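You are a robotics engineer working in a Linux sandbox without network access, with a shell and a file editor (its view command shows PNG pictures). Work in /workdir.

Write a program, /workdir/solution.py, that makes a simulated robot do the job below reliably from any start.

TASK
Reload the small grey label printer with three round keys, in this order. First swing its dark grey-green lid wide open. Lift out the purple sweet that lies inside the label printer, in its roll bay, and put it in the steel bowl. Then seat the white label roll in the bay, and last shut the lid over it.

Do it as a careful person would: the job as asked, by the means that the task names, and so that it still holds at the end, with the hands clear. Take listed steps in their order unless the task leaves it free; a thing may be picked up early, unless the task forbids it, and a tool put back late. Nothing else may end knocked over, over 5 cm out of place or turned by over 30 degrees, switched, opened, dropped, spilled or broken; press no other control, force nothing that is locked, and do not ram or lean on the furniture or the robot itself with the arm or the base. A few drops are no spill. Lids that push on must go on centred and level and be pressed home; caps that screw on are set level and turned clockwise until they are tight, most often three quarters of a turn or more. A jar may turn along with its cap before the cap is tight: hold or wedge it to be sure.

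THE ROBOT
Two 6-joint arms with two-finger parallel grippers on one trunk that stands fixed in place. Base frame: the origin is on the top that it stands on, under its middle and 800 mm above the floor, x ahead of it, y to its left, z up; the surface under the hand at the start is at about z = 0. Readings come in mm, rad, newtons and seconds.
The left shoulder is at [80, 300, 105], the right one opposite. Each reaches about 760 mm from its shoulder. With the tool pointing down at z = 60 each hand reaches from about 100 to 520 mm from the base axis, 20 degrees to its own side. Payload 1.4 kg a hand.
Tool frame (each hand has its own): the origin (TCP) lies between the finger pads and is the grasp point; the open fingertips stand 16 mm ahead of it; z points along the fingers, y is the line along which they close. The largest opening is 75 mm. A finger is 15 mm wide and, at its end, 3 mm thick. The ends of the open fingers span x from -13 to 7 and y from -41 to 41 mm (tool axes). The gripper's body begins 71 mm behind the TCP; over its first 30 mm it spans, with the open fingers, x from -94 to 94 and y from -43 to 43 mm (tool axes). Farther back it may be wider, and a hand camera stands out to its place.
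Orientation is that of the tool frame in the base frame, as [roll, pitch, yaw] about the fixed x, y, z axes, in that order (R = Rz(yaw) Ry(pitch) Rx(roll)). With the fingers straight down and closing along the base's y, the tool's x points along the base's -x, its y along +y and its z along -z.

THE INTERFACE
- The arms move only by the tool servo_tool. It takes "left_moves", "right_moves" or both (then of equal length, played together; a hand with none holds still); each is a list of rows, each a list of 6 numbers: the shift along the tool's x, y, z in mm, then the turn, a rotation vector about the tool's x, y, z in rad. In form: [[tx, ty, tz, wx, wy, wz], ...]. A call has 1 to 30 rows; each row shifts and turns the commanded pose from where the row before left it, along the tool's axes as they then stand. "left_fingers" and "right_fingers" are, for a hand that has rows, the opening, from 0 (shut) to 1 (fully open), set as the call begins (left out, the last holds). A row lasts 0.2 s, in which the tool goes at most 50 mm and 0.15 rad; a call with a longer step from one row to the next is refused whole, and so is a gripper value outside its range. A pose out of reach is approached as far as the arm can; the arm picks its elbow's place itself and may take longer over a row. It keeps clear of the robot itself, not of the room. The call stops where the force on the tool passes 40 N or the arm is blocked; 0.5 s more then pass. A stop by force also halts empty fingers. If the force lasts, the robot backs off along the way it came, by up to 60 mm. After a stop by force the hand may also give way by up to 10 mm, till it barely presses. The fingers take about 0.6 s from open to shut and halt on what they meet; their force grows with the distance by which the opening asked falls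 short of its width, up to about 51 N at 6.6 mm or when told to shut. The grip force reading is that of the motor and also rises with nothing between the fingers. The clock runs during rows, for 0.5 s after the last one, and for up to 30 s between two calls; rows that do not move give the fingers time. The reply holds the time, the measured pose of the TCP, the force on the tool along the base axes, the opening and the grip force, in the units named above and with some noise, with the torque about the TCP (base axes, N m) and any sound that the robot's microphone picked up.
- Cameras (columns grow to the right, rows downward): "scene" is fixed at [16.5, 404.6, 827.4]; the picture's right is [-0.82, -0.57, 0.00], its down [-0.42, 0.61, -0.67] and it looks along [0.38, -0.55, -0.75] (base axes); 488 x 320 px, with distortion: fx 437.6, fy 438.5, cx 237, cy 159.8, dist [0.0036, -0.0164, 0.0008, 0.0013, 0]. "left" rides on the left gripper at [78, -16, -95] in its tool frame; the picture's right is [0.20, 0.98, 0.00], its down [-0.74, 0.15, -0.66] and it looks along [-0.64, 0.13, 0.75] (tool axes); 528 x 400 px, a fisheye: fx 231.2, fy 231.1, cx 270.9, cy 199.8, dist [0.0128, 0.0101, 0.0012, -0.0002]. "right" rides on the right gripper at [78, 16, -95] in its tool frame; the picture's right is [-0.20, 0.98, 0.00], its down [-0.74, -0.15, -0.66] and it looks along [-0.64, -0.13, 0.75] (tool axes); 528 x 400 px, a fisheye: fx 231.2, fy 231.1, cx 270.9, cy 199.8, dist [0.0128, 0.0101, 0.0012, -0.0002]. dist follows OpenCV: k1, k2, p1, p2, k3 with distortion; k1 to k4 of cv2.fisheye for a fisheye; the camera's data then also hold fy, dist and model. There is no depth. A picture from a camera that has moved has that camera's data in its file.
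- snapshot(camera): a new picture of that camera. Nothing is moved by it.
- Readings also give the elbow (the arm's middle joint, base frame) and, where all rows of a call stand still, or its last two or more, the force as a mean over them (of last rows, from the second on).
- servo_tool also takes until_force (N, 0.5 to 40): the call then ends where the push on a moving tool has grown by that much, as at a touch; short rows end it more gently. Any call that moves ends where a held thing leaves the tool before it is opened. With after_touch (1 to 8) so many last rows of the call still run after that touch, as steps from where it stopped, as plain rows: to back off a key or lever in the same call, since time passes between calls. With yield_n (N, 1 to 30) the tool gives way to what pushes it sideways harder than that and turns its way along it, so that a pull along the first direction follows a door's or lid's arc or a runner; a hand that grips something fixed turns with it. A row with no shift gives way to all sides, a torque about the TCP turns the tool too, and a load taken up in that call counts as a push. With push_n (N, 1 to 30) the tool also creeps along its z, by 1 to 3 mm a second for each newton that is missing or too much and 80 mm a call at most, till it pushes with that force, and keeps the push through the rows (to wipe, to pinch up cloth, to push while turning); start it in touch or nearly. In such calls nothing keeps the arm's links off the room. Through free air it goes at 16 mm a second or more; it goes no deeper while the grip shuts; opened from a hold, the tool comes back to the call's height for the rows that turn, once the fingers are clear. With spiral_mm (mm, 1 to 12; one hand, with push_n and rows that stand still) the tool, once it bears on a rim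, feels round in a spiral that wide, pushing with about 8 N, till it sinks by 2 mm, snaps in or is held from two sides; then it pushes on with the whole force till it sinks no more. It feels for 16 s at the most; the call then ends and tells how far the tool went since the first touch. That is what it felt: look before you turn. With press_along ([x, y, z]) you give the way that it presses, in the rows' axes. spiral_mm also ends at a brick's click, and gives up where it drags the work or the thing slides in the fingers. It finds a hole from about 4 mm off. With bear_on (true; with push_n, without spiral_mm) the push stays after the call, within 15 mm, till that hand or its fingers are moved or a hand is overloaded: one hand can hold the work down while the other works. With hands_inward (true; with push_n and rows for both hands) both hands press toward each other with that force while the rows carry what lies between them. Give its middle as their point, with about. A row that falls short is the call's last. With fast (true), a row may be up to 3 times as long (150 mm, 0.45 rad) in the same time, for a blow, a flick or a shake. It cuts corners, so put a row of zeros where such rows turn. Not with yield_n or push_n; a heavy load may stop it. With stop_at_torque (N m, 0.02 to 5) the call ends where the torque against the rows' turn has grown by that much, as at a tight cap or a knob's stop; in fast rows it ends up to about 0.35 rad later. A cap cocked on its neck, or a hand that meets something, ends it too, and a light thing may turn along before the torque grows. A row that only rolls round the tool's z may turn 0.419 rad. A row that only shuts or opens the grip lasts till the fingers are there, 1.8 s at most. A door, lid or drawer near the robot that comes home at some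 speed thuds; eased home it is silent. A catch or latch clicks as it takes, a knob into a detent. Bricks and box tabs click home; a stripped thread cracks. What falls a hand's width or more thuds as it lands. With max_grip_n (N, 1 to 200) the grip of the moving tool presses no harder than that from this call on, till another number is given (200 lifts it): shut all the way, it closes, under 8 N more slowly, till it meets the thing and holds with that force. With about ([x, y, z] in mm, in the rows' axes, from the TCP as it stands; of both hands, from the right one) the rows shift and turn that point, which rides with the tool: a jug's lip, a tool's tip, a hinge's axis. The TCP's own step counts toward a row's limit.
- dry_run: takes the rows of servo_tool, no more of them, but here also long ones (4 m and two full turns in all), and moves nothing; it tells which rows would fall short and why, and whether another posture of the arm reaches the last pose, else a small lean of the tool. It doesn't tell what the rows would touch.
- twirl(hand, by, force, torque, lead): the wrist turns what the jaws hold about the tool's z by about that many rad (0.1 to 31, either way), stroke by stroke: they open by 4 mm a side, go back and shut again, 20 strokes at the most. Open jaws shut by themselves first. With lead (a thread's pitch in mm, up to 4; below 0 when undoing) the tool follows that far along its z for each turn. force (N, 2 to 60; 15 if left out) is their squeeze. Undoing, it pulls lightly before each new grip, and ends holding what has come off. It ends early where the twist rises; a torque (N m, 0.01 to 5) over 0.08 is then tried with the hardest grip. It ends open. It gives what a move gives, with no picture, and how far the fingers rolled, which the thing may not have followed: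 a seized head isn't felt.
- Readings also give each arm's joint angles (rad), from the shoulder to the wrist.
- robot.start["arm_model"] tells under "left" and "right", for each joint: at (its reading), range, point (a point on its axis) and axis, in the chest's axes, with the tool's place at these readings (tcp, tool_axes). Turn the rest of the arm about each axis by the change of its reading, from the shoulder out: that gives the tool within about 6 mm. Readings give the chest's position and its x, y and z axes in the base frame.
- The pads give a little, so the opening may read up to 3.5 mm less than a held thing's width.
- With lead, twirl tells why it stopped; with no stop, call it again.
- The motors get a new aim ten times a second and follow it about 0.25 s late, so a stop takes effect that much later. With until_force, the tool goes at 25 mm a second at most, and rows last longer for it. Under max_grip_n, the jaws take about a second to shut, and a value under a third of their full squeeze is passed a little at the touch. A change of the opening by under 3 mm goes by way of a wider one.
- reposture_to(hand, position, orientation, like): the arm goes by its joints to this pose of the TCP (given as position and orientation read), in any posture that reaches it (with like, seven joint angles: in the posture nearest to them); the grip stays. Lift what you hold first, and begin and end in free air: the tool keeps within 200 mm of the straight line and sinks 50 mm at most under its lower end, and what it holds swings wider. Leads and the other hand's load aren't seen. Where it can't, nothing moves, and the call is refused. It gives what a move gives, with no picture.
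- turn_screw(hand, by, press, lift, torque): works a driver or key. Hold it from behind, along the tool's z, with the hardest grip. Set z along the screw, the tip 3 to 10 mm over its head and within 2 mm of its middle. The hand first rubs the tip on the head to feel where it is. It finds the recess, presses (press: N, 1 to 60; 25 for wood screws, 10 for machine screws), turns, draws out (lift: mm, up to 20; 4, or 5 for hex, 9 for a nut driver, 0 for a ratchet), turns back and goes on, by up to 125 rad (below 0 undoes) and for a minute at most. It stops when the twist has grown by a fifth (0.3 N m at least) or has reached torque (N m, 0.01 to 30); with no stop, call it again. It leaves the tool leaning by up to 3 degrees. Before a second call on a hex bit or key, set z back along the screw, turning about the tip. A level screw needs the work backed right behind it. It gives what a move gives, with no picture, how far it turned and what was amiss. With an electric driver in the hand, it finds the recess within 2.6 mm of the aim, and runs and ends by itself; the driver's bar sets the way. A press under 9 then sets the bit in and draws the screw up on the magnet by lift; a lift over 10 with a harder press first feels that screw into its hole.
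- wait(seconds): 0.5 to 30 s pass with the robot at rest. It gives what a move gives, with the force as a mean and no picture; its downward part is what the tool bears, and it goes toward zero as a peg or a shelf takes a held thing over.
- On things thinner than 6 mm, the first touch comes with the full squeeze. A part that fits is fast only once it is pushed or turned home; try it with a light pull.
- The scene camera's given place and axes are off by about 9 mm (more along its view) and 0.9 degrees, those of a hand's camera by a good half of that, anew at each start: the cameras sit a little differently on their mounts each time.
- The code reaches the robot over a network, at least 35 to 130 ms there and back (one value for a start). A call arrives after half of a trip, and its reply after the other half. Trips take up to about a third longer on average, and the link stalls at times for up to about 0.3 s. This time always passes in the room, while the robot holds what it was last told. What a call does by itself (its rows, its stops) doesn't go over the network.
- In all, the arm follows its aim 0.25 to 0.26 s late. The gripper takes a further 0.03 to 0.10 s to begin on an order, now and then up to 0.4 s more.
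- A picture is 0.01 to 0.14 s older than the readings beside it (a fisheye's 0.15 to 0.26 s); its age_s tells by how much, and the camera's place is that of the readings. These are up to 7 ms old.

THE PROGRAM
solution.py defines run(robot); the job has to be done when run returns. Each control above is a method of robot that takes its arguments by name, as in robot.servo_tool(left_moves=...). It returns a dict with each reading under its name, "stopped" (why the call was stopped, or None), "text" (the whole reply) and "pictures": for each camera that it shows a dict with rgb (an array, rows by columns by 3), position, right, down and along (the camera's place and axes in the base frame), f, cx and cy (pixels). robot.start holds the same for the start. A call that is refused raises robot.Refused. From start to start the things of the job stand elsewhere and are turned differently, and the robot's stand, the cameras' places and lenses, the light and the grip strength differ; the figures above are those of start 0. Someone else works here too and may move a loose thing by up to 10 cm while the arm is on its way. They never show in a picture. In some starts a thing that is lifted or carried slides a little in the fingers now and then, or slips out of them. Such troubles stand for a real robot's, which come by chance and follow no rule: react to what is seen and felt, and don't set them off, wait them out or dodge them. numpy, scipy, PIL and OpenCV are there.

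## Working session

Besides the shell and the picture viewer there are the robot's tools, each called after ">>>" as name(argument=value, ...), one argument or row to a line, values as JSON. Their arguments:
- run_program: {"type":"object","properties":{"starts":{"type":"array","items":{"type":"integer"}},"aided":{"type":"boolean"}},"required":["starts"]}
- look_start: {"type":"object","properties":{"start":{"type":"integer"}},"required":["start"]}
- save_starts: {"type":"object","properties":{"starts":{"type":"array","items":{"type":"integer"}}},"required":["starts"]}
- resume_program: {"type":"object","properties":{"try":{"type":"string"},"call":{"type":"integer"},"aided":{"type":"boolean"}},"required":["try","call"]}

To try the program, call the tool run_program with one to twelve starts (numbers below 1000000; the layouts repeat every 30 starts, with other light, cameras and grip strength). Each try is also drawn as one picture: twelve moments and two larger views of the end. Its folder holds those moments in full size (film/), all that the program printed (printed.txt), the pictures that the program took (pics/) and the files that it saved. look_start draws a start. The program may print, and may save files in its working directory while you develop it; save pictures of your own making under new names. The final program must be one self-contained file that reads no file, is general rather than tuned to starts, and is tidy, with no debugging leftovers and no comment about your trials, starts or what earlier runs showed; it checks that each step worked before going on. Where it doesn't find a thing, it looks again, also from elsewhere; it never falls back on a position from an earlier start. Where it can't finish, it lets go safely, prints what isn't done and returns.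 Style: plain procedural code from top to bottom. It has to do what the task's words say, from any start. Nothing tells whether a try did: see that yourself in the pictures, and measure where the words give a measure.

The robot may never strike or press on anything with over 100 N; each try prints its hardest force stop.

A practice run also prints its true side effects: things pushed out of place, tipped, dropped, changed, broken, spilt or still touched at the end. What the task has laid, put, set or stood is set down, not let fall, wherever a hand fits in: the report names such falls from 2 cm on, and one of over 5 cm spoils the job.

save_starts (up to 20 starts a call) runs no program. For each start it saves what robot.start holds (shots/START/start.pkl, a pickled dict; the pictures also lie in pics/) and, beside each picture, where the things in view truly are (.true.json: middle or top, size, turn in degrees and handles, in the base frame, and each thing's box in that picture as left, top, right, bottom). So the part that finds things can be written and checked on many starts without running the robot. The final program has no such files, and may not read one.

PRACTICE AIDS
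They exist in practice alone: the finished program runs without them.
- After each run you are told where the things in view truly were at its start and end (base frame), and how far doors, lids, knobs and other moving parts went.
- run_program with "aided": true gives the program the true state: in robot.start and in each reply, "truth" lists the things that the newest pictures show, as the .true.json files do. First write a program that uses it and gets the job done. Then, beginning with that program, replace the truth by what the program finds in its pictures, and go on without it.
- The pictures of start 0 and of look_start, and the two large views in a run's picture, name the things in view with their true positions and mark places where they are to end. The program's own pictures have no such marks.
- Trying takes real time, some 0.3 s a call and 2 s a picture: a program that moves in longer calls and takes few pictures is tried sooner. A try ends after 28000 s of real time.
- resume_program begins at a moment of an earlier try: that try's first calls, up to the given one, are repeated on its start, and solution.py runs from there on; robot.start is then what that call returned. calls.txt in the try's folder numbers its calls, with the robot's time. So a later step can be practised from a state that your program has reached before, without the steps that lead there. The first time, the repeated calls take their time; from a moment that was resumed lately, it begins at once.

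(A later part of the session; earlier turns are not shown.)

```bash
cd /workdir; wc -l src/*.py; cat src/e_job.py
```

```text
  296 src/a_geom.py
  154 src/b_motion.py
  299 src/c_printer.py
  230 src/d_things.py
  533 src/e_job.py
   44 src/z_debug.py
   16 src/z_truth.py
 1572 total
# ---------------------------------------------------------------- looking about

def sweep_points(hand, distances, turns, height):
    foot = state.arms[hand].points[0] * (1, 1, 0)
    return [foot + rotation(Z_AXIS, -SIDE[hand] * turn) @ (distance, 0, height)
            for distance in distances for turn in turns]


def look_at_printer(hand, lids):
    """Find the printer anew, with its lid at one of these angles; if need be from other sides, or with the other hand."""
    others = [other for other in HANDS if other != hand]
    for looking, turn in product([hand, *others], (0, 25, -25)):
        use(looking)
        if face(looking, apply(printer_frame(), (0, 10, 88)), 115, [turn]) and see_printer(take_view(looking), lids):
            use(hand)
            return
        lids = list(dict.fromkeys([*lids, 0, LID_WIDE]))
    raise Stuck("the printer can't be made out")


def find_printer():
    for hand in HANDS:
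        for point in sweep_points(hand, (370, 480), (50, 25, 75, 0), 88):
            if face(hand, point, 130):
                view = take_view(hand)
                calibrate_mount(view)
                if see_printer(view):
                    return hand
        park(hand)
    raise Stuck("the printer wasn't found")


def calibrate(hand):
    """Look at the printer from several sides, so that this arm's errors become known."""
    good = 0
    for turn, lean in ((0, 0), (-35, -20), (35, 20), (-15, 10), (15, -10), (0, 0)):
        if good < 3 and face(hand, apply(printer_frame(), (0, 10, 88)), 115, [turn], lean):
            view = take_view(hand)
            calibrate_mount(view)
            good += see_printer(view)
    if good < 2:
        raise Stuck(f"the {hand} hand's camera doesn't make out the printer")


def use(hand):
    """Get the other hand out of the way."""
    if state.busy not in (None, hand):
        park(state.busy)
    state.busy = hand


def hands_for(point):
    """Both hands, the nearer one first."""
    return sorted(HANDS, key=lambda hand: np.linalg.norm(point - state.arms[hand].points[0]))


def sightings(find, looks):
    """Look from one place after the other, and yield each hand that sees the thing, with the thing."""
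    for hand, point, distance, turn in looks:
        use(hand)
        if face(hand, point, distance, [turn]):
            thing = find(take_view(hand))
            if thing is not None:
                yield hand, thing


def confirmed(find, looks, rise, distance):
    """A faint outline may be a chance match: a second look, steeply from above, has to show it at the same place."""
    for hand, thing in sightings(find, looks):
        for turns in ((15, -15, 45, -45), (-30, 30, 0, 60)):
            if not face(hand, thing.middle + (0, 0, rise), distance, np.multiply(turns, SIDE[hand]), 0, STEEP_TILTS):
                continue
            before, thing = thing, find(take_view(hand))
            if thing is None:
                break
            if thing.score > 0.3 and np.linalg.norm(thing.middle - before.middle) < 20:
                return thing
    return None


# ---------------------------------------------------------------- the lid

def fin_pose(side, tilt, angle, standoff=0):
    """The tool's pose for pinching the lid's fin from one side, with the lid at this angle."""
    turn = pointing(90 + 90 * side, tilt)
    corner = np.array([side * (standoff - 10), FIN_Y, LID_TOP + 2 + standoff / 5])
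    return printer_frame() @ lid_frame(angle) @ pose(corner - turn @ (7.4, 0, TIP), turn)


def fin_entry(side, tilt, angle):
    """Where the hand waits beside the fin; by an open lid, far enough out to pass its edge."""
    return fin_pose(side, tilt + angle / 12, angle, 55 + angle / 4)


def plan_swing(opening):
    """The hand, side and tilt with which the arm can follow the lid's arc, and the arc's end."""
    plans = []
    for hand, side, tilt in product(HANDS, (1, -1), range(55, 82, 2)):
        for end in range(LID_WIDE, LID_OPEN, -3) if opening else [0]:
            arc = [fin_pose(side, tilt, angle) for angle in np.linspace(state.lid, end, 5)]
            margin = reach_margin(hand, [fin_entry(side, tilt, state.lid), *arc, fin_entry(side, tilt, end)])
            if margin > 0.025:
                plans.append((end + 100 * min(margin, 0.08) - tilt / 5, hand, side, tilt, end))
                break
    return max(plans)[1:] if plans else None


def check_lid(hand):
    """Find the printer and its lid's angle anew; from beside its fin a shut lid shows only its edge."""
    lids = [state.lid, 0] if state.lid > 5 else [0]
    doubt_printer(2, 1)
    if state.lid < 45 or not see_printer(take_view(hand), lids):
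        look_at_printer(hand, lids)


def reach_fin(opening):
    """Bring a hand beside the fin, and return the plan for the swing."""
    for _ in range(5):
        plan = plan_swing(opening)
        if plan is None:
            raise Stuck("the lid's arc is out of reach")
        hand, side, tilt, _ = plan
        use(hand)
        set_fingers(hand, 30)
        entry = fin_entry(side, tilt, state.lid)
        if state.lid > 45:
            travel(hand, entry)
        check_lid(hand)
        if np.abs(gap(fin_entry(side, tilt, state.lid), entry)).max() < 10:
            if np.abs(gap(tool_now(hand), entry)).max() < 10 or travel(hand, entry):
                return plan
    raise Stuck("the lid's fin can't be reached")


def swing_lid(opening):
    hand, side, tilt, end = reach_fin(opening)
    start = state.lid
    near, grip = fin_pose(side, tilt, start, 25), fin_pose(side, tilt, start)
    if slide(hand, [fin_entry(side, tilt, start), near]) and settle(hand, near) and slide(hand, [grip], 8):
        settle(hand, grip, 1.5, 1, 4)
        set_fingers(hand, 0, 30)
        if 2.5 < width(hand) < 9:
            eased = (1 - np.cos(np.linspace(0, np.pi, 28)[1:])) / 2
            arcs = [start + (max(end, 9) - start) * eased] + ([] if opening else [np.linspace(9, 0.5, 24)])
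            for arc in arcs:
                slide(hand, [fin_pose(side, tilt, angle) for angle in arc], turn=8)
            held = inverse(printer_frame()) @ tool_now(hand)
            state.lid = max(0, -heading(held[1:3, 1] * -side))
        set_fingers(hand, 30)
    slide(hand, [fin_pose(side, tilt, state.lid, 25), fin_entry(side, tilt, state.lid)])
    check_lid(hand)


def open_lid():
    for _ in range(4):
        if state.lid < LID_OPEN:
            swing_lid(True)
    if state.lid < LID_OPEN:
        raise Stuck("the lid doesn't stay open")


def shut_lid():
    for _ in range(4):
        if state.lid > 2:
            swing_lid(False)
    if state.lid > 2:
        raise Stuck("the lid doesn't shut")


# ---------------------------------------------------------------- picking up

def go_to_best(hand, choices, opening, plenty):
    """Of (cost, way) pairs, travel to the first pose of the way with the most room that can be followed."""
    ranked = []
    for cost, way in choices:
        between = [nudge(end, gap(start, end) / 3) for start, end in zip(way, way[1:])]
        space = hand_room(hand, way + between, opening)
        if space > 1:
            ranked.append((cost - min(space, plenty), len(ranked), way))
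    tried = 0
    for _, _, way in sorted(ranked):
        if tried < 40 and reach_margin(hand, way) > 0.04:
            tried += 1
            inward = pose(rotation(Z_AXIS, bearing(hand, way[-1][:3, 3])) @ (-7, 0, -3)) @ way[-1]
            if travel(hand, way[0], [*way[1:], inward], 25 if len(state.load[hand]) else 40):
                return way
    return None


def approach(hand, thing, find, ways, opening):
    """Go to where the best way to a thing begins, and return that way, set right by a new look; or None."""
    use(hand)
    set_fingers(hand, opening)
    for _ in range(4):
        way = go_to_best(hand, ways(hand, thing), opening, 12)
        if way is None:
            return None
        view = take_view(hand)
        if on_printer(thing.middle):
            doubt_printer(1, 0.5)
            see_printer(view)
        seen, before = find(view), thing_frame(thing)
        if seen is None or np.linalg.norm(seen.middle - thing.middle) > 30:
            return None
        thing.middle, thing.yaw, thing.view = seen.middle, thing.yaw + wrapped(seen.yaw - thing.yaw, 180), view
        change = gap(thing_frame(thing), before)
        if np.linalg.norm(change[:3]) < 8 and abs(change[5]) < 6:
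            return [thing_frame(thing) @ inverse(before) @ tool for tool in way]
    return None


def pick_up(hand, thing, way, size, force):
    """Grip a thing at the end of this way and lift it. Returns its pose in the tool's frame, or None."""
    (above, grasp), opening = way, width(hand)
    near = backed(grasp, 28)
    if slide(hand, [above, near]) and settle(hand, near) and slide(hand, [grasp], 8):
        settle(hand, grasp, 1.2, 1, 4)
        set_fingers(hand, 0, force)
        if size - 8 < width(hand) < size + 6:
            held = inverse(tool_now(hand)) @ thing_frame(thing)
            held[1, 3] = 0
            state.origin[hand] = grasp
            state.load[hand] = apply(held, list(product((-30, 0, 30), (-size / 2, size / 2), (-size / 2, size / 2))))
            slide(hand, [backed(grasp, 5, 12), backed(grasp, 60, 15)], 10)
            if holds(hand, size):
                return held
    let_go(hand, opening)
    slide(hand, [above])
    return None


def put_back(hand):
    """Set down what the hand holds where it was taken."""
    origin = state.origin[hand]
    if origin is not None and width(hand) > 12 and travel(hand, backed(origin, 60, 15), step=25):
        slide(hand, [backed(origin, 5, 12), origin], 8)
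        let_go(hand, width(hand) + 12)
        slide(hand, [backed(origin, 70)])


def holds(hand, size):
    return width(hand) > size - 8


def let_go(hand, opening):
    set_fingers(hand, opening)
    state.load[hand], state.origin[hand] = np.zeros((0, 3)), None


def on_printer(point):
    x, y, _ = apply(inverse(printer_frame()), point)
    return abs(x) < 62 and abs(y) < 112


# ---------------------------------------------------------------- the sweet

def locate_bowl(hints=()):
    looks = [(state.bowl_hand, point + (0, 0, 40), 190, 0) for point in hints]
    for distance, hand in product((450, 330), HANDS):
        looks += [(hand, point, 190, 0) for point in sweep_points(hand, (distance,), (15, 40, 0), 40)]
    bowl = confirmed(find_bowl, looks, 50, 130)
    if bowl is None:
        raise Stuck("the bowl wasn't found")
    state.bowl = bowl.middle


def locate_sweet(hand, lost_at):
    bay = apply(printer_frame(), (0, BAY_MIDDLE, 50))
    front = wrapped(state.estimate[32] + 90 - bearing(hand, bay))
    looks = [(hand, bay, 115, np.clip(front + turn, -60, 60)) for turn in (0, 30)]
    around = [(hand, point, 170, 0) for point in sweep_points(hand, (350, 220, 450), (30, 55, 5, 80), 0)]
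    under = [(hand, lost_at * (1, 1, 0), 170, 0)] if lost_at is not None else []
    looks = looks[:1] + under + looks[1:] + [(hand, state.bowl + (0, 0, 10), 140, 0)] + around
    return next(sightings(find_sweet, looks), (hand, None))[1]


def sweet_ways(hand, sweet):
    """Ways to pinch the sweet across its width, each with a cost; the fingertips keep off the ribs."""
    choices = []
    tips = [(x, side * (SWEET_OPENING / 2 + 3), z) for x, z in ((-13, 8), (-7, TIP), (0, TIP), (7.5, TIP))
            for side in (-1, 1)]
    for flip, skew, ahead, tilt, lean in product((0, 180), range(-15, 16, 5), (0, 2, 4), range(5, 45, 5), (0, -8, 8)):
        yaw = sweet.yaw + flip + skew
        if abs(wrapped(yaw - bearing(hand, sweet.middle))) < 110:
            tip = sweet.middle + rotation(Z_AXIS, yaw)[:, 0] * ahead
            tip[2] = max(2, tip[2] - 6.5) + 7 * np.sin(np.radians(tilt))
            grasp = backed(pose(tip, pointing(yaw, tilt, lean)), TIP)
            to_ribs = min(box_room(apply(inverse(printer_frame()) @ grasp, tips), *rib) for rib in RIBS)
            cost = abs(skew) / 5 + ahead / 5 + abs(lean) / 3 + abs(tilt - 22) / 10 + 3 * max(0, 4 - to_ribs)
            choices.append((cost, [backed(grasp, 70), grasp]))
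    return choices


def in_bowl(sweet):
    return np.linalg.norm((sweet.middle - state.bowl)[:2]) < BOWL_RADIUS - 25


def bowl_ways(hand, held):
    """Ways to lay the sweet, nearly flat, on the middle of the bowl's floor."""
    choices = []
    upright = rotation(Z_AXIS, -heading(-held[0, :3])) @ held[:3, :3].T
    for turn, tilt in product((0, -20, 20, -40, 40), (0, 5, -5, 10, 15, 20, 25)):
        axes = rotation(Z_AXIS, bearing(hand, state.bowl) + turn) @ rotation(Y_AXIS, -tilt) @ upright
        middle = np.r_[state.bowl[:2], BOWL_FLOOR + SWEET_HEIGHT / 2 + 4 + abs(tilt) / 3 + state.bowl[2] / 2]
        place = pose(middle - axes @ held[:3, 3], axes)
        choices.append((abs(turn) / 20 + abs(tilt) / 4, [backed(place, 40, 60), place]))
    return choices


def put_in_bowl(hand, held):
    for _ in range(4):
        way = go_to_best(hand, bowl_ways(hand, held), SWEET_WIDTH, 15)
        if not holds(hand, SWEET_WIDTH):
            return False
        bowl = None if way is None else find_bowl(take_view(hand))
        if bowl is None or np.linalg.norm(bowl.middle - state.bowl) > 18:
            locate_bowl([state.bowl])
            continue
        above, place = (pose((bowl.middle - state.bowl) * (1, 1, 0.5)) @ tool for tool in way)
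        near, state.bowl = backed(place, 0, 15), bowl.middle
        if slide(hand, [above, near]) and settle(hand, near, 1.5) and slide(hand, [place], 5):
            let_go(hand, 40)
            slide(hand, [near, above])
            return True
        slide(hand, [above])
    if holds(hand, SWEET_WIDTH):
        raise Stuck("the bowl can't be reached")
    return False


def move_sweet():
    hand, lost_at = state.bowl_hand, None
    sweet = locate_sweet(hand, lost_at)
    for _ in range(8):
        if sweet is None:
            raise Stuck("the sweet wasn't found")
        if in_bowl(sweet):
            return
        way = approach(hand, sweet, find_sweet, sweet_ways, SWEET_OPENING)
        held = None if way is None else pick_up(hand, sweet, way, SWEET_WIDTH, 18)
        placed = held is not None and put_in_bowl(hand, held)
        sweet = find_sweet(take_view(hand)) if placed else None
        if sweet is None:
            lost_at = tool_now(hand)[:3, 3]
            let_go(hand, FULL_OPENING)
            sweet = locate_sweet(hand, lost_at)
    if sweet is None or not in_bowl(sweet):
        raise Stuck("the sweet can't be carried")


# ---------------------------------------------------------------- the roll

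def locate_roll(hints):
    looks = [(hands_for(point)[0], point * (1, 1, 0), 150, 0) for point in hints]
    hands = sorted(HANDS, key=lambda hand: hand == state.bowl_hand)
    for hand, distance in product(hands, (230, 370)):
        looks += [(hand, point, 165, 0) for point in sweep_points(hand, (distance,), (35, 75, 0), 0)]
    for hand, distance in product(hands, (300, 200, 400, 500)):
        looks += [(hand, point, 125, 15 * SIDE[hand]) for point in sweep_points(hand, (distance,), (20, 55, 0, 90), 0)]
    return confirmed(find_roll, looks, 0, 100)


def outreach(hand, tools, roll):
    """How far the hand reaches low into the unknown space beyond the roll, out at the robot's side."""
    body = np.vstack([apply(tool, hand_points(hand, ROLL_OPENING)) for tool in tools])
    limit = max(SIDE[hand] * roll.middle[1] + 45, abs(state.arms[hand].points[0][1]) - 20)
    return max(0, np.minimum(SIDE[hand] * body[:, 1] - limit, 125 - body[:, 2]).max())


def roll_ways(hand, roll):
    """Ways to grip the roll across its axis, each with a cost."""
    choices = []
    for flip, tilt, lean in product((0, 180), range(-10, 40, 5), range(-30, 31, 10)):
        if abs(wrapped(roll.yaw + flip - bearing(hand, roll.middle))) < 115:
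            grasp = backed(pose(roll.middle, pointing(roll.yaw + flip, tilt, lean)), 6.5)
            cost = abs(tilt - 15) / 5 + max(0, 5 - tilt) + abs(lean) / 6 + outreach(hand, [grasp], roll) / 2
            choices.append((cost, [backed(grasp, 70), grasp]))
    return choices


def freeing_ways(hand, roll):
    """Ways to come down off one end of the roll, clear of the cord over it, to slide in and grip that end,
    and to draw the roll out from under the cord. The fingers push the cord aside as little as they can."""
    choices, finger, places = [], ROLL_OPENING / 2 + 3, cord_pixels(roll.view)
    cord_points = np.vstack([at_height(roll.view, places, 2 * ROLL_RADIUS + rise) for rise in (2, 12, 22)])
    for end in (0, 180):
        frame = thing_frame(roll) @ pose(turn=rotation(Z_AXIS, end))
        cord = apply(inverse(frame), cord_points) * (1, 1, 0)
        cord = cord[np.linalg.norm(cord, axis=1) < np.linalg.norm(cord, axis=1).min() + 50]
        normal = np.r_[np.linalg.eigh(np.cov(cord[:, :2].T))[1][:, 0], 0]
        normal *= np.sign(normal[0])
        edge = np.percentile(cord @ normal, 98)
        grip, off_end = np.array([20, 0, 0]), np.array([ROLL_LENGTH / 2 + 13, 0, 0])
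        entry = off_end + normal * max(0, edge + 5 - np.abs(normal) @ (off_end[0] - 7, -finger, 0))
        draw = normal * (edge + 25 + np.abs(normal) @ (ROLL_LENGTH / 2, ROLL_RADIUS, 0))
        if room(apply(frame, [draw + (along, 0, 10) for along in (-30, 0, 30)])) < ROLL_RADIUS + 9:
            continue
        for yaw, tilt, lean in product((0, 180), range(0, 40, 5), (0, -10, 10, -20, 20)):
            places = entry + (0, 0, 70), entry, off_end, grip, grip + draw + (0, 0, 2)
            way = [backed(frame @ pose(place, pointing(yaw, tilt, lean)), 6.5) for place in places]
            overhang = 7 + 40 * np.tan(np.radians(37 - tilt if yaw else tilt))
            push = max(0, edge - np.abs(normal) @ (grip[0] - overhang, -finger, 0))
            choices.append((push / 4 + abs(lean) / 5 + outreach(hand, way, roll), way))
    return choices


def free_roll(hand, roll):
    way = approach(hand, roll, find_roll, freeing_ways, ROLL_OPENING)
    if way is None:
        return
    above, entry, off_end, grasp, drawn = way
    near = backed(entry, 0, 25)
    if slide(hand, [above, near]) and settle(hand, near) and slide(hand, [entry, off_end, grasp], 6):
        settle(hand, grasp, 1.2, 1, 4)
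        set_fingers(hand, 0, 25)
        if holds(hand, 2 * ROLL_RADIUS):
            slide(hand, [backed(grasp, 0, 2), drawn, backed(drawn, 0, -2)], 5)
        set_fingers(hand, ROLL_OPENING)
    slide(hand, [backed(tool_now(hand), 20, 55)])


def in_bay(roll):
    x, y, z = apply(inverse(printer_frame()), roll.middle)
    return (abs(x) < 25 and abs(y - BAY_MIDDLE) < 9 and abs(z - BAY_FLOOR - ROLL_RADIUS) < 6
            and abs(wrapped(roll.yaw - state.estimate[32], 180)) < 12)


def bay_ways(held):
    """Ways to lower the roll, level and across the printer, between the bay's ribs."""
    choices = []
    level = np.degrees(np.arctan(held[2, 0] / -held[0, 0]))
    for yaw, extra, swing, lean in product((0, 180), (0, 4, 8, 12, 16, 20), (0, 10, 20), (0, -8, 8)):
        way = []
        for rise, tilt in ((70, extra + swing), (35, extra + swing / 2), (0.5 + extra / 2, extra)):
            axes = pointing(yaw, level + tilt, lean)
            middle = np.array([0, BAY_MIDDLE, BAY_FLOOR + ROLL_RADIUS + rise])
            way.append(printer_frame() @ pose(middle - axes @ held[:3, 3], axes))
        choices.append((extra + swing / 5 + abs(lean) / 4, way))
    return choices


def put_in_bay(hand, held):
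    for _ in range(5):
        way = go_to_best(hand, bay_ways(held), 54, 12)
        if not holds(hand, 2 * ROLL_RADIUS):
            return False
        view, before, was_held = take_view(hand), printer_frame(), held
        doubt_printer(1, 0.5)
        if not see_printer(view):
            way = None
            look_at_printer(hand, [state.lid, 0])
        if state.lid < LID_OPEN:
            put_back(hand)
            break
        held = roll_in_hand(view, held)
        moved = np.r_[gap(printer_frame(), before), gap(held, was_held)]
        if way is not None and np.abs(moved).max() < 4:
            above, lower, seat = (printer_frame() @ inverse(before) @ tool for tool in way)
            if slide(hand, [above, lower], 10) and settle(hand, lower) and slide(hand, [seat], 6):
                let_go(hand, 54)
                state.seated = True
                slide(hand, [lower, above])
                return True
            slide(hand, [lower, above])
    if holds(hand, 2 * ROLL_RADIUS):
        raise Stuck("the bay can't be reached")
    return False


def seat_roll():
    roll = locate_roll([])
    for attempt in range(10):
        if roll is None:
            raise Stuck("the roll wasn't found")
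        if in_bay(roll):
            return
        open_lid()
        hand, placed = hands_for(roll.middle)[attempt % 4 == 3], False
        way = None if under_cord(roll) else approach(hand, roll, find_roll, roll_ways, ROLL_OPENING)
        if under_cord(roll):
            free_roll(hand, roll)
        elif way is not None:
            held = pick_up(hand, roll, way, 2 * ROLL_RADIUS, 25)
            placed = held is not None and put_in_bay(hand, held)
        hints = [tool_now(hand)[:3, 3], roll.middle]
        roll = find_roll(take_view(hand)) if placed else None
        if roll is None or not in_bay(roll):
            let_go(hand, FULL_OPENING)
            roll = locate_roll(hints)
    if roll is None or not in_bay(roll):
        raise Stuck("the roll can't be seated")


# ---------------------------------------------------------------- the job

def begin(robot):
    state.robot, state.reply = robot, robot.start
    state.arms = {hand: arm_model(robot.start, hand) for hand in HANDS}
    state.estimate, state.doubt = np.zeros(33), np.diag(np.array(ARM_DOUBT * 2 + [0] * 3) ** 2)
    state.command = {hand: read_tool(hand) for hand in HANDS}
    state.lead = {hand: np.zeros(6) for hand in HANDS}
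    state.load = {hand: np.zeros((0, 3)) for hand in HANDS}
    state.origin = {hand: None for hand in HANDS}
    state.lid = state.bowl = state.bowl_hand = state.busy = None
    state.seated = False


def survey():
    for hand in HANDS:
        park(hand)
    state.busy = find_printer()
    calibrate(state.busy)
    others = [hand for hand in HANDS if hand != state.busy]
    locate_bowl()
    state.bowl_hand = hands_for(state.bowl)[0]
    use(others[0])
    calibrate(others[0])


def run(robot):
    begin(robot)
    steps = [("find the printer and the bowl", survey), ("open the lid", open_lid),
             ("put the sweet in the bowl", move_sweet), ("seat the roll", seat_roll), ("shut the lid", shut_lid)]
    try:
        while steps:
            steps[0][1]()
            steps.pop(0)
        print("Done: the sweet is in the bowl, the roll is seated and the lid is shut.")
    except (Stuck, robot.Refused) as reason:
        print(f"Stopped: {reason}. Not done: {'; '.join(name for name, _ in steps)}.")
    for hand in HANDS:
        put_back(hand)
        park(hand)
```

```bash
cd /workdir; cat src/a_geom.py src/b_motion.py; cat mk.sh lg.sh
```

```text
"""Reload the label printer: lid open, sweet into the bowl, roll into the bay, lid shut.

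Lengths are in mm, angles in degrees and joint angles in rad. A pose is a 4 x 4 matrix.
The printer's frame stands on the table under its middle, with y toward the hinge and z up.
The printer also serves as the target on which the arms and their cameras are calibrated.
"""
from functools import cache
from itertools import product
from types import SimpleNamespace

import cv2
import numpy as np
from scipy.ndimage import map_coordinates
from scipy.spatial.transform import Rotation

HANDS = ("left", "right")
SIDE = {"left": 1, "right": -1}
JOINTS = [0, 1, 3, 4, 5, 6]
X_AXIS, Y_AXIS, Z_AXIS = np.eye(3)
FULL_OPENING = 75
TIP = 16
STEEP_TILTS = (-5, 0, 5, 10, 20, 30, 40, 50)

HINGE = np.array([0, 111, 89.0])
LID_TOP = 95.4
LID_OPEN, LID_WIDE = 88, 103
FIN_Y = 1.4
BAY_FLOOR = 39
BAY_MIDDLE = 50
SWEET_LENGTH, SWEET_WIDTH, SWEET_HEIGHT = 46, 24, 12
SWEET_OPENING = 34
ROLL_RADIUS, ROLL_LENGTH = 21.3, 60
ROLL_OPENING = 62
BOWL_RADIUS, BOWL_MOUTH, BOWL_HEIGHT, BOWL_FLOOR = 95, 83.5, 79, 4

state = SimpleNamespace()


class Stuck(Exception):
    """A step can't be finished."""


# ---------------------------------------------------------------- geometry

def rotation(axis, degrees):
    return cv2.Rodrigues(np.asarray(axis, float) * np.radians(degrees))[0]


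def pose(position=(0, 0, 0), turn=np.eye(3)):
    result = np.eye(4)
    result[:3, :3], result[:3, 3] = turn, position
    return result


def inverse(frame):
    return pose(-frame[:3, 3] @ frame[:3, :3], frame[:3, :3].T)


def apply(frame, points):
    return np.asarray(points, float) @ frame[:3, :3].T + frame[:3, 3]


def unit(vectors):
    return vectors / (np.linalg.norm(vectors, axis=-1, keepdims=True) + 1e-12)


def gap(goal, start):
    """Shift and rotation vector from one pose to another."""
    turn = cv2.Rodrigues(goal[:3, :3] @ start[:3, :3].T)[0].ravel()
    return np.r_[goal[:3, 3] - start[:3, 3], np.degrees(turn)]


def nudge(frame, change):
    return pose(frame[:3, 3] + change[:3], rotation(change[3:6], 1) @ frame[:3, :3])


def backed(tool, distance, rise=0):
    """The tool's pose drawn back along its fingers, and raised."""
    return pose((0, 0, rise)) @ tool @ pose((0, 0, -distance))


def pointing(yaw, tilt, lean=0):
    """Fingers down, then tipped by tilt toward the heading yaw and leaning sideways."""
    return rotation(Z_AXIS, yaw) @ rotation(X_AXIS, lean) @ rotation(Y_AXIS, 180 - tilt)


def heading(vector):
    return np.degrees(np.arctan2(vector[1], vector[0]))


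def wrapped(degrees, period=360):
    return (degrees + period / 2) % period - period / 2


def lid_frame(angle):
    return pose(HINGE, rotation(X_AXIS, -angle)) @ pose(-HINGE)


def slopes(function, values):
    """A function's value and its Jacobian."""
    here = function(values)
    steps = np.eye(len(values)) * 1e-3
    return here, np.array([function(values + step) - here for step in steps]).T / 1e-3


# ---------------------------------------------------------------- arms and their calibration

# The estimate holds, for each arm: 6 joint offsets, the camera's shift and turn on its mount
# and a shift of the whole arm; and at its end the printer's x, y and yaw.
ARM_PART = {"left": slice(0, 15), "right": slice(15, 30)}
ARM_DOUBT = [1.2] * 3 + [4] * 3 + [5] * 3 + [0.4] * 3 + [4] * 3
MOUNT = {"left": pose((78, -16, -95), rotation((-34.35, -28.0, 74.75), 1)),
         "right": pose((78, 16, -95), rotation((-29.5, -36.25, 96.85), 1))}
# The outline, in x and z, of the air over the counter in which the wrists may move.
FREE_AIR = np.float32([(-600, -100), (725, -100), (725, 220), (535, 405), (490, 405), (490, 545), (385, 545),
                       (385, 1000), (-600, 1000)])


def arm_model(start, hand):
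    model = start["arm_model"][hand]
    chest = pose(start["chest position"], np.array(start["chest axes"]).T)
    return SimpleNamespace(
        at=np.array(model["at"])[JOINTS],
        limits=np.array(model["range"])[JOINTS],
        points=apply(chest, model["point"])[JOINTS],
        axes=unit(np.array(model["axis"])[JOINTS] @ chest[:3, :3].T),
        home=chest @ pose(model["tcp"], Rotation.from_matrix(np.array(model["tool_axes"]).T).as_matrix()))


def links(hand, joints):
    arm = state.arms[hand]
    frames = [np.eye(4)]
    for point, axis, angle in zip(arm.points, arm.axes, joints - arm.at):
        turn = cv2.Rodrigues(axis * angle)[0]
        frames.append(frames[-1] @ pose(point - turn @ point, turn))
    return np.array(frames[1:])


def forward(hand, joints):
    return links(hand, joints)[-1] @ state.arms[hand].home


def solve(hand, goal, seed):
    """Joint angles for a pose of the ideal arm, or None."""
    arm = state.arms[hand]
    joints = np.array(seed, float)
    for _ in range(25):
        frames = links(hand, joints)
        tool = frames[-1] @ arm.home
        miss = gap(goal, tool) * np.repeat([1 / 200, np.pi / 180], 3)
        if np.linalg.norm(miss) < 2e-4:
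            return joints
        axes = np.einsum("nij,nj->ni", frames[:, :3, :3], arm.axes)
        points = np.einsum("nij,nj->ni", frames[:, :3, :3], arm.points) + frames[:, :3, 3]
        jacobian = np.vstack([np.cross(axes, tool[:3, 3] - points).T / 200, axes.T])
        step = np.linalg.solve(jacobian.T @ jacobian + 1e-3 * np.eye(6), jacobian.T @ miss)
        joints += step * min(1, 0.5 / np.abs(step).max())
    return None


def arm_errors(hand, estimate):
    arm, part = state.arms[hand], estimate[ARM_PART[hand]]
    offsets = np.radians(part[:6])
    return offsets, part[12:] + arm.home[:3, 3] - forward(hand, arm.at + offsets)[:3, 3]


def true_tool(hand, joints, estimate=None):
    offsets, shift = arm_errors(hand, state.estimate if estimate is None else estimate)
    return pose(shift) @ forward(hand, joints + offsets)


def true_mount(hand, estimate):
    return nudge(MOUNT[hand], estimate[ARM_PART[hand]][6:12])


def printer_frame(estimate=None):
    x, y, yaw = (state.estimate if estimate is None else estimate)[30:]
    return pose((x, y, 0), rotation(Z_AXIS, yaw))


def bearing(hand, point):
    """The heading from the arm's foot to a point."""
    return heading(point - state.arms[hand].points[0])


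def joints_for(hand, goal, seed=None):
    """The joint readings at which the tool truly has this pose, and their room to the limits."""
    arm = state.arms[hand]
    offsets, shift = arm_errors(hand, state.estimate)
    if seed is None:
        seed = arm.at.copy()
        seed[0] += np.radians(bearing(hand, goal[:3, 3])) * arm.axes[0, 2]
    joints = solve(hand, pose(-shift) @ goal, seed + offsets)
    if joints is None:
        return seed, -1
    joints -= offsets
    return joints, min(np.min(joints - arm.limits[:, 0]), np.min(arm.limits[:, 1] - joints))


def wrist_room(hand, joints):
    """How far the wrist's motors stay from the things of the job, the wall and the shelves on it."""
    arm, frames = state.arms[hand], links(hand, joints)
    outward = arm.axes[4] * np.sign(arm.axes[4] @ (arm.points[4] - arm.points[3]))
    motors = apply(frames[3], [arm.points[3], arm.points[4] + 25 * outward])
    return min(room(motors), *(cv2.pointPolygonTest(FREE_AIR, (x, z), True) for x, _, z in motors.tolist())) - 45


def reach_margin(hand, poses):
    joints, least = None, np.inf
    for goal in poses:
        joints, margin = joints_for(hand, goal, joints)
        least = min(least, margin if wrist_room(hand, joints) > 3 else -1)
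        if least < 0:
            break
    return least


def absorb(miss, noise, limit=np.inf):
    """Kalman update toward miss(estimate) = 0; refused where it is too unlikely."""
    estimate = state.estimate
    for _ in range(3):
        value, jacobian = slopes(miss, estimate)
        value = value + jacobian @ (state.estimate - estimate)
        weight = np.linalg.inv(jacobian @ state.doubt @ jacobian.T + noise)
        gain = state.doubt @ jacobian.T @ weight
        estimate = state.estimate - gain @ value
    if value @ weight @ value > limit:
        return False
    doubt = state.doubt - gain @ jacobian @ state.doubt
    state.estimate, state.doubt = estimate, (doubt + doubt.T) / 2
    return True


def doubt_printer(shift, turn):
    state.doubt[30:, 30:] += np.diag([shift, shift, turn]) ** 2


# ---------------------------------------------------------------- shapes and room between them

# The printer's boxes: low corner, high corner, and whether they are dark (0) or light (1).
CASE = [((-61, -65.7, 0), (61, 110, 42.1), 0),
        ((-59.8, -66.2, 42.1), (59.8, -6.4, 88), 1),
        ((55.2, -6.4, 42.1), (59.8, 111, 88), 1),
        ((-59.8, -6.4, 42.1), (-55.2, 111, 88), 1),
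        ((-55.2, 106.3, 42.1), (55.2, 111, 88), 1),
        ((-40.2, -111.5, 35.3), (40.2, -65.7, 37.2), 0)]
LID = ((-59.4, -2.8, 89.75), (59.4, 109.2, LID_TOP), 0)
FIN = ((-27, -3.5, LID_TOP), (27, 6.5, 113), np.nan)
KEYS = ((-50, -55, 88), (50, -32, 91), np.nan)
RIBS = [((-46, y, BAY_FLOOR), (46, y + 4, 47)) for y in (27, 69)]
BOWL_WALL = np.array([(r, np.interp(r, (45, 68, 85, 96), (2, 18, 48, 80))) for r in range(0, 97, 4)])


def printer_boxes(lid, fixed=()):
    return ([(*box, np.eye(4)) for box in CASE] + [(*box, lid_frame(lid)) for box in (LID, FIN)]
            + [(*box, np.eye(4)) for box in fixed])


def hand_points(hand, opening):
    """Points on the outside of the gripper and its camera, in the tool's frame."""
    fingers = [(x, side * (opening / 2 + thickness), z)
               for z, low, high, thickness in ((8, -11, 8, 4), (0, -17, 8, 5), (-10, -25, 9, 7), (-20, -33, 9, 10),
                                               (-30, -42, 10, 14), (-43, -60, 10, 20), (-52, -92, 10, 24))
               for x in np.linspace(low, high, 6) for side in (-1, 1)]
    plate = product(np.linspace(-94, 10, 9), np.linspace(-45, 45, 7), (-55, -70, -85))
    motor = [(-44 + 31 * np.cos(angle), 31 * np.sin(angle), z)
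             for angle in np.arange(10) * np.pi / 5 for z in range(-200, -90, 20)]
    y = MOUNT[hand][1, 3]
    camera = [(88 + dx, y + dy, -108 + dz) for dx, dz in ((20, 0), (-20, 0), (0, 20), (0, -20)) for dy in (-16, 0, 16)]
    bracket = [(x, y / 2, -115) for x in range(0, 70, 12)]
    return np.array([*fingers, *plate, *motor, *camera, *bracket], float)


def box_room(points, low, high):
    outside = np.maximum(low - points, points - high)
    return (np.linalg.norm(np.maximum(outside, 0), axis=1) + np.minimum(outside.max(1), 0)).min()


def room(points):
    """The least distance from these points to the table, the printer and the bowl."""
    least = points[:, 2].min()
    if state.lid is not None:
        local = apply(inverse(printer_frame()), points)
        for low, high, _, frame in printer_boxes(state.lid, [KEYS])[1:]:
            least = min(least, box_room(apply(inverse(frame), local), low, high))
    if state.bowl is not None:
        section = np.c_[np.linalg.norm(points[:, :2] - state.bowl[:2], axis=1), points[:, 2]]
        least = min(least, np.linalg.norm(section[:, None] - BOWL_WALL, axis=2).min())
    return least


def hand_room(hand, poses, opening):
    points = hand_points(hand, opening)
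    return room(np.vstack([apply(tool, points) for tool in poses]))


# ---------------------------------------------------------------- moving

def read_tool(hand):
    angles = state.reply[hand + "_orientation"]
    return pose(state.reply[hand + "_position"], Rotation.from_euler("xyz", angles).as_matrix())


def read_joints(hand):
    joints = np.array(state.reply[hand + "_joint angles"])[JOINTS]
    exact = solve(hand, read_tool(hand), joints)
    return joints if exact is None else exact


def tool_now(hand):
    return true_tool(hand, read_joints(hand))


def width(hand):
    return state.reply[hand + "_gripper_width"]


def rows_through(start, poses, step, turn):
    rows = []
    for goal in poses:
        change = gap(goal, start)
        count = int(max(np.linalg.norm(change[:3]) / step, np.linalg.norm(change[3:]) / turn)) + 1
        for _ in range(count):
            axes = start[:3, :3]
            rows.append([*(change[:3] @ axes / count), *np.radians(change[3:] @ axes / count)])
            start = nudge(start, change / count)
    return np.array(rows).tolist()


def play(hand, poses, step=40, turn=8, **options):
    """Command these poses, as the readings have them. False if the arm didn't get through."""
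    rows = rows_through(state.command[hand], poses, step, turn)
    for first in range(0, len(rows), 30):
        state.reply = state.robot.servo_tool(**{hand + "_moves": rows[first:first + 30]}, **options)
        if state.reply["stopped"] or "out of reach" in state.reply["text"]:
            state.command[hand], state.lead[hand] = read_tool(hand), np.zeros(6)
            return False
    state.command[hand] = poses[-1]
    return True


def set_fingers(hand, opening, force=200):
    rows = 2 if opening else 6
    return play(hand, [state.command[hand]] * rows, max_grip_n=force, **{hand + "_fingers": opening / FULL_OPENING})


def slide(hand, poses, step=15, turn=5):
    """Take the tool on straight lines through these true poses."""
    joints, commands = read_joints(hand), []
    for goal in poses:
        joints, margin = joints_for(hand, goal, joints)
        if margin < -0.5:
            return False
        commands.append(nudge(forward(hand, joints), state.lead[hand]))
    return play(hand, commands, step, turn)


def settle(hand, goal, tolerance=1.0, tries=3, most=15):
    """Let the command lead by as much as the soft joints trail it; a larger miss means a touch."""
    for _ in range(tries):
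        miss = gap(goal, tool_now(hand))
        if not tolerance < np.linalg.norm(miss[:3]) < most:
            break
        state.lead[hand] = np.clip(state.lead[hand] + miss * np.repeat([0.8, 0.5], 3), -8, 8)
        slide(hand, [goal])
    return np.linalg.norm(gap(goal, tool_now(hand))[:3]) < tolerance + 3


def rest_pose(hand):
    foot = state.arms[hand].points[0]
    return pose((foot[0] + 270, foot[1] - 15 * SIDE[hand], 200), pointing(0, 22))


def joint_path(corners):
    path = []
    for start, end in zip(corners, corners[1:]):
        count = int(np.abs(end - start).max() / 0.085) + 1
        if np.abs(end - start).max() > 1e-6:
            path += [start + (end - start) * share for share in np.arange(1, count + 1) / count]
    return path or [corners[-1]]


def detours(hand, joints):
    """Postures near this one: as it is, lifted by the shoulder, and drawn in toward the arm's foot."""
    lifted = [joints - (0, lift, 0, 0, 0, 0) for lift in (0, 0.15, 0.3, 0.45)]
    tool = true_tool(hand, joints)
    inward = rotation(Z_AXIS, bearing(hand, tool[:3, 3])) @ (-1, 0, 0.15)
    drawn = [joints_for(hand, pose(inward * distance) @ tool, joints) for distance in (80, 160)]
    return lifted + [posture for posture, margin in drawn if margin > 0.02]


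def route(hand, goal):
    """The shortest of some ways in joint space that keeps the hand and its load clear of things."""
    start, (end, margin) = read_joints(hand), joints_for(hand, goal)
    if margin < 0.02 or wrist_room(hand, end) < 0:
        return None
    points = np.vstack([hand_points(hand, width(hand)), state.load[hand]])

    @cache
    def rooms(*joints):
        return np.array([room(apply(true_tool(hand, np.array(joints)), points)), wrist_room(hand, np.array(joints))])

    rest = joints_for(hand, rest_pose(hand))[0]
    corners = [[start, first, *between, last, end]
               for first, between, last in product(detours(hand, start), ([], [rest]), detours(hand, end))]
    paths = sorted(map(joint_path, corners), key=len)
    for wanted in (25, 10):
        needed = np.min([(wanted, 0), rooms(*start) - 3, rooms(*end) - 3], 0)
        for path in paths:
            if all((rooms(*joints) > needed).all() for joints in path):
                return path
    return None


def passes(hand, poses):
    """Whether the robot would get through these poses without meeting itself."""
    poses = poses[::-1][::len(poses) // 25 + 1][::-1]
    rows = rows_through(state.command[hand], poses, 1000, 170)
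    return "fall short" not in state.robot.dry_run(**{hand + "_moves": rows})["text"]


def travel(hand, goal, then=(), step=40):
    """Go to a pose through free air, provided that the poses to follow can be reached too."""
    path = route(hand, goal)
    if path is None:
        return False
    poses = [forward(hand, joints) for joints in path]
    if not passes(hand, poses + [forward(hand, joints_for(hand, later)[0]) for later in then]):
        return False
    state.lead[hand] = np.zeros(6)
    return play(hand, poses + poses[-1:], step)


def park(hand):
    return any(travel(hand, rest_pose(hand)) for _ in range(3))


def face(hand, point, distance, turns=(0,), lean=0, tilts=(20, 30, 10, 40, 0, 50)):
    """Point the fingers at a place from some distance, which brings it into the camera's view.
    Only the space between the arms is known to be free, so the hand stays within that."""
    aside = abs(state.arms[hand].points[0][1])
    point = np.clip(point, (-np.inf, -aside, 0), (np.inf, aside, np.inf))
    for extra, tilt, turn in product((0, 30), tilts, turns):
        goal = backed(pose(point, pointing(bearing(hand, point) + turn, tilt, lean)), distance + extra)
        if (abs(backed(goal, 150)[1, 3]) < aside + 15 and reach_margin(hand, [goal]) > 0.05
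                and hand_room(hand, [goal], width(hand)) > 20 and travel(hand, goal)):
            return True
    return False


#!/bin/bash
cd /workdir/src
case $1 in
 truth) cat a_geom.py b_motion.py c_printer.py e_job.py z_truth.py z_debug.py;;
 debug) cat a_geom.py b_motion.py c_printer.py d_things.py e_job.py z_debug.py;;
 final) cat a_geom.py b_motion.py c_printer.py d_things.py e_job.py;;
esac > ../solution.py
python3 -m py_compile ../solution.py
#!/bin/bash
# lg.sh RUN [grep pattern]
f=$(ls -d /workdir/runs/$1* | tail -1)/log.txt
sed 's/ z\[[^]]*\]//g; s/  */ /g' $f | grep -v "^settle.*True" | grep -E "${2:-.}" | cut -c1-${3:-170}
```

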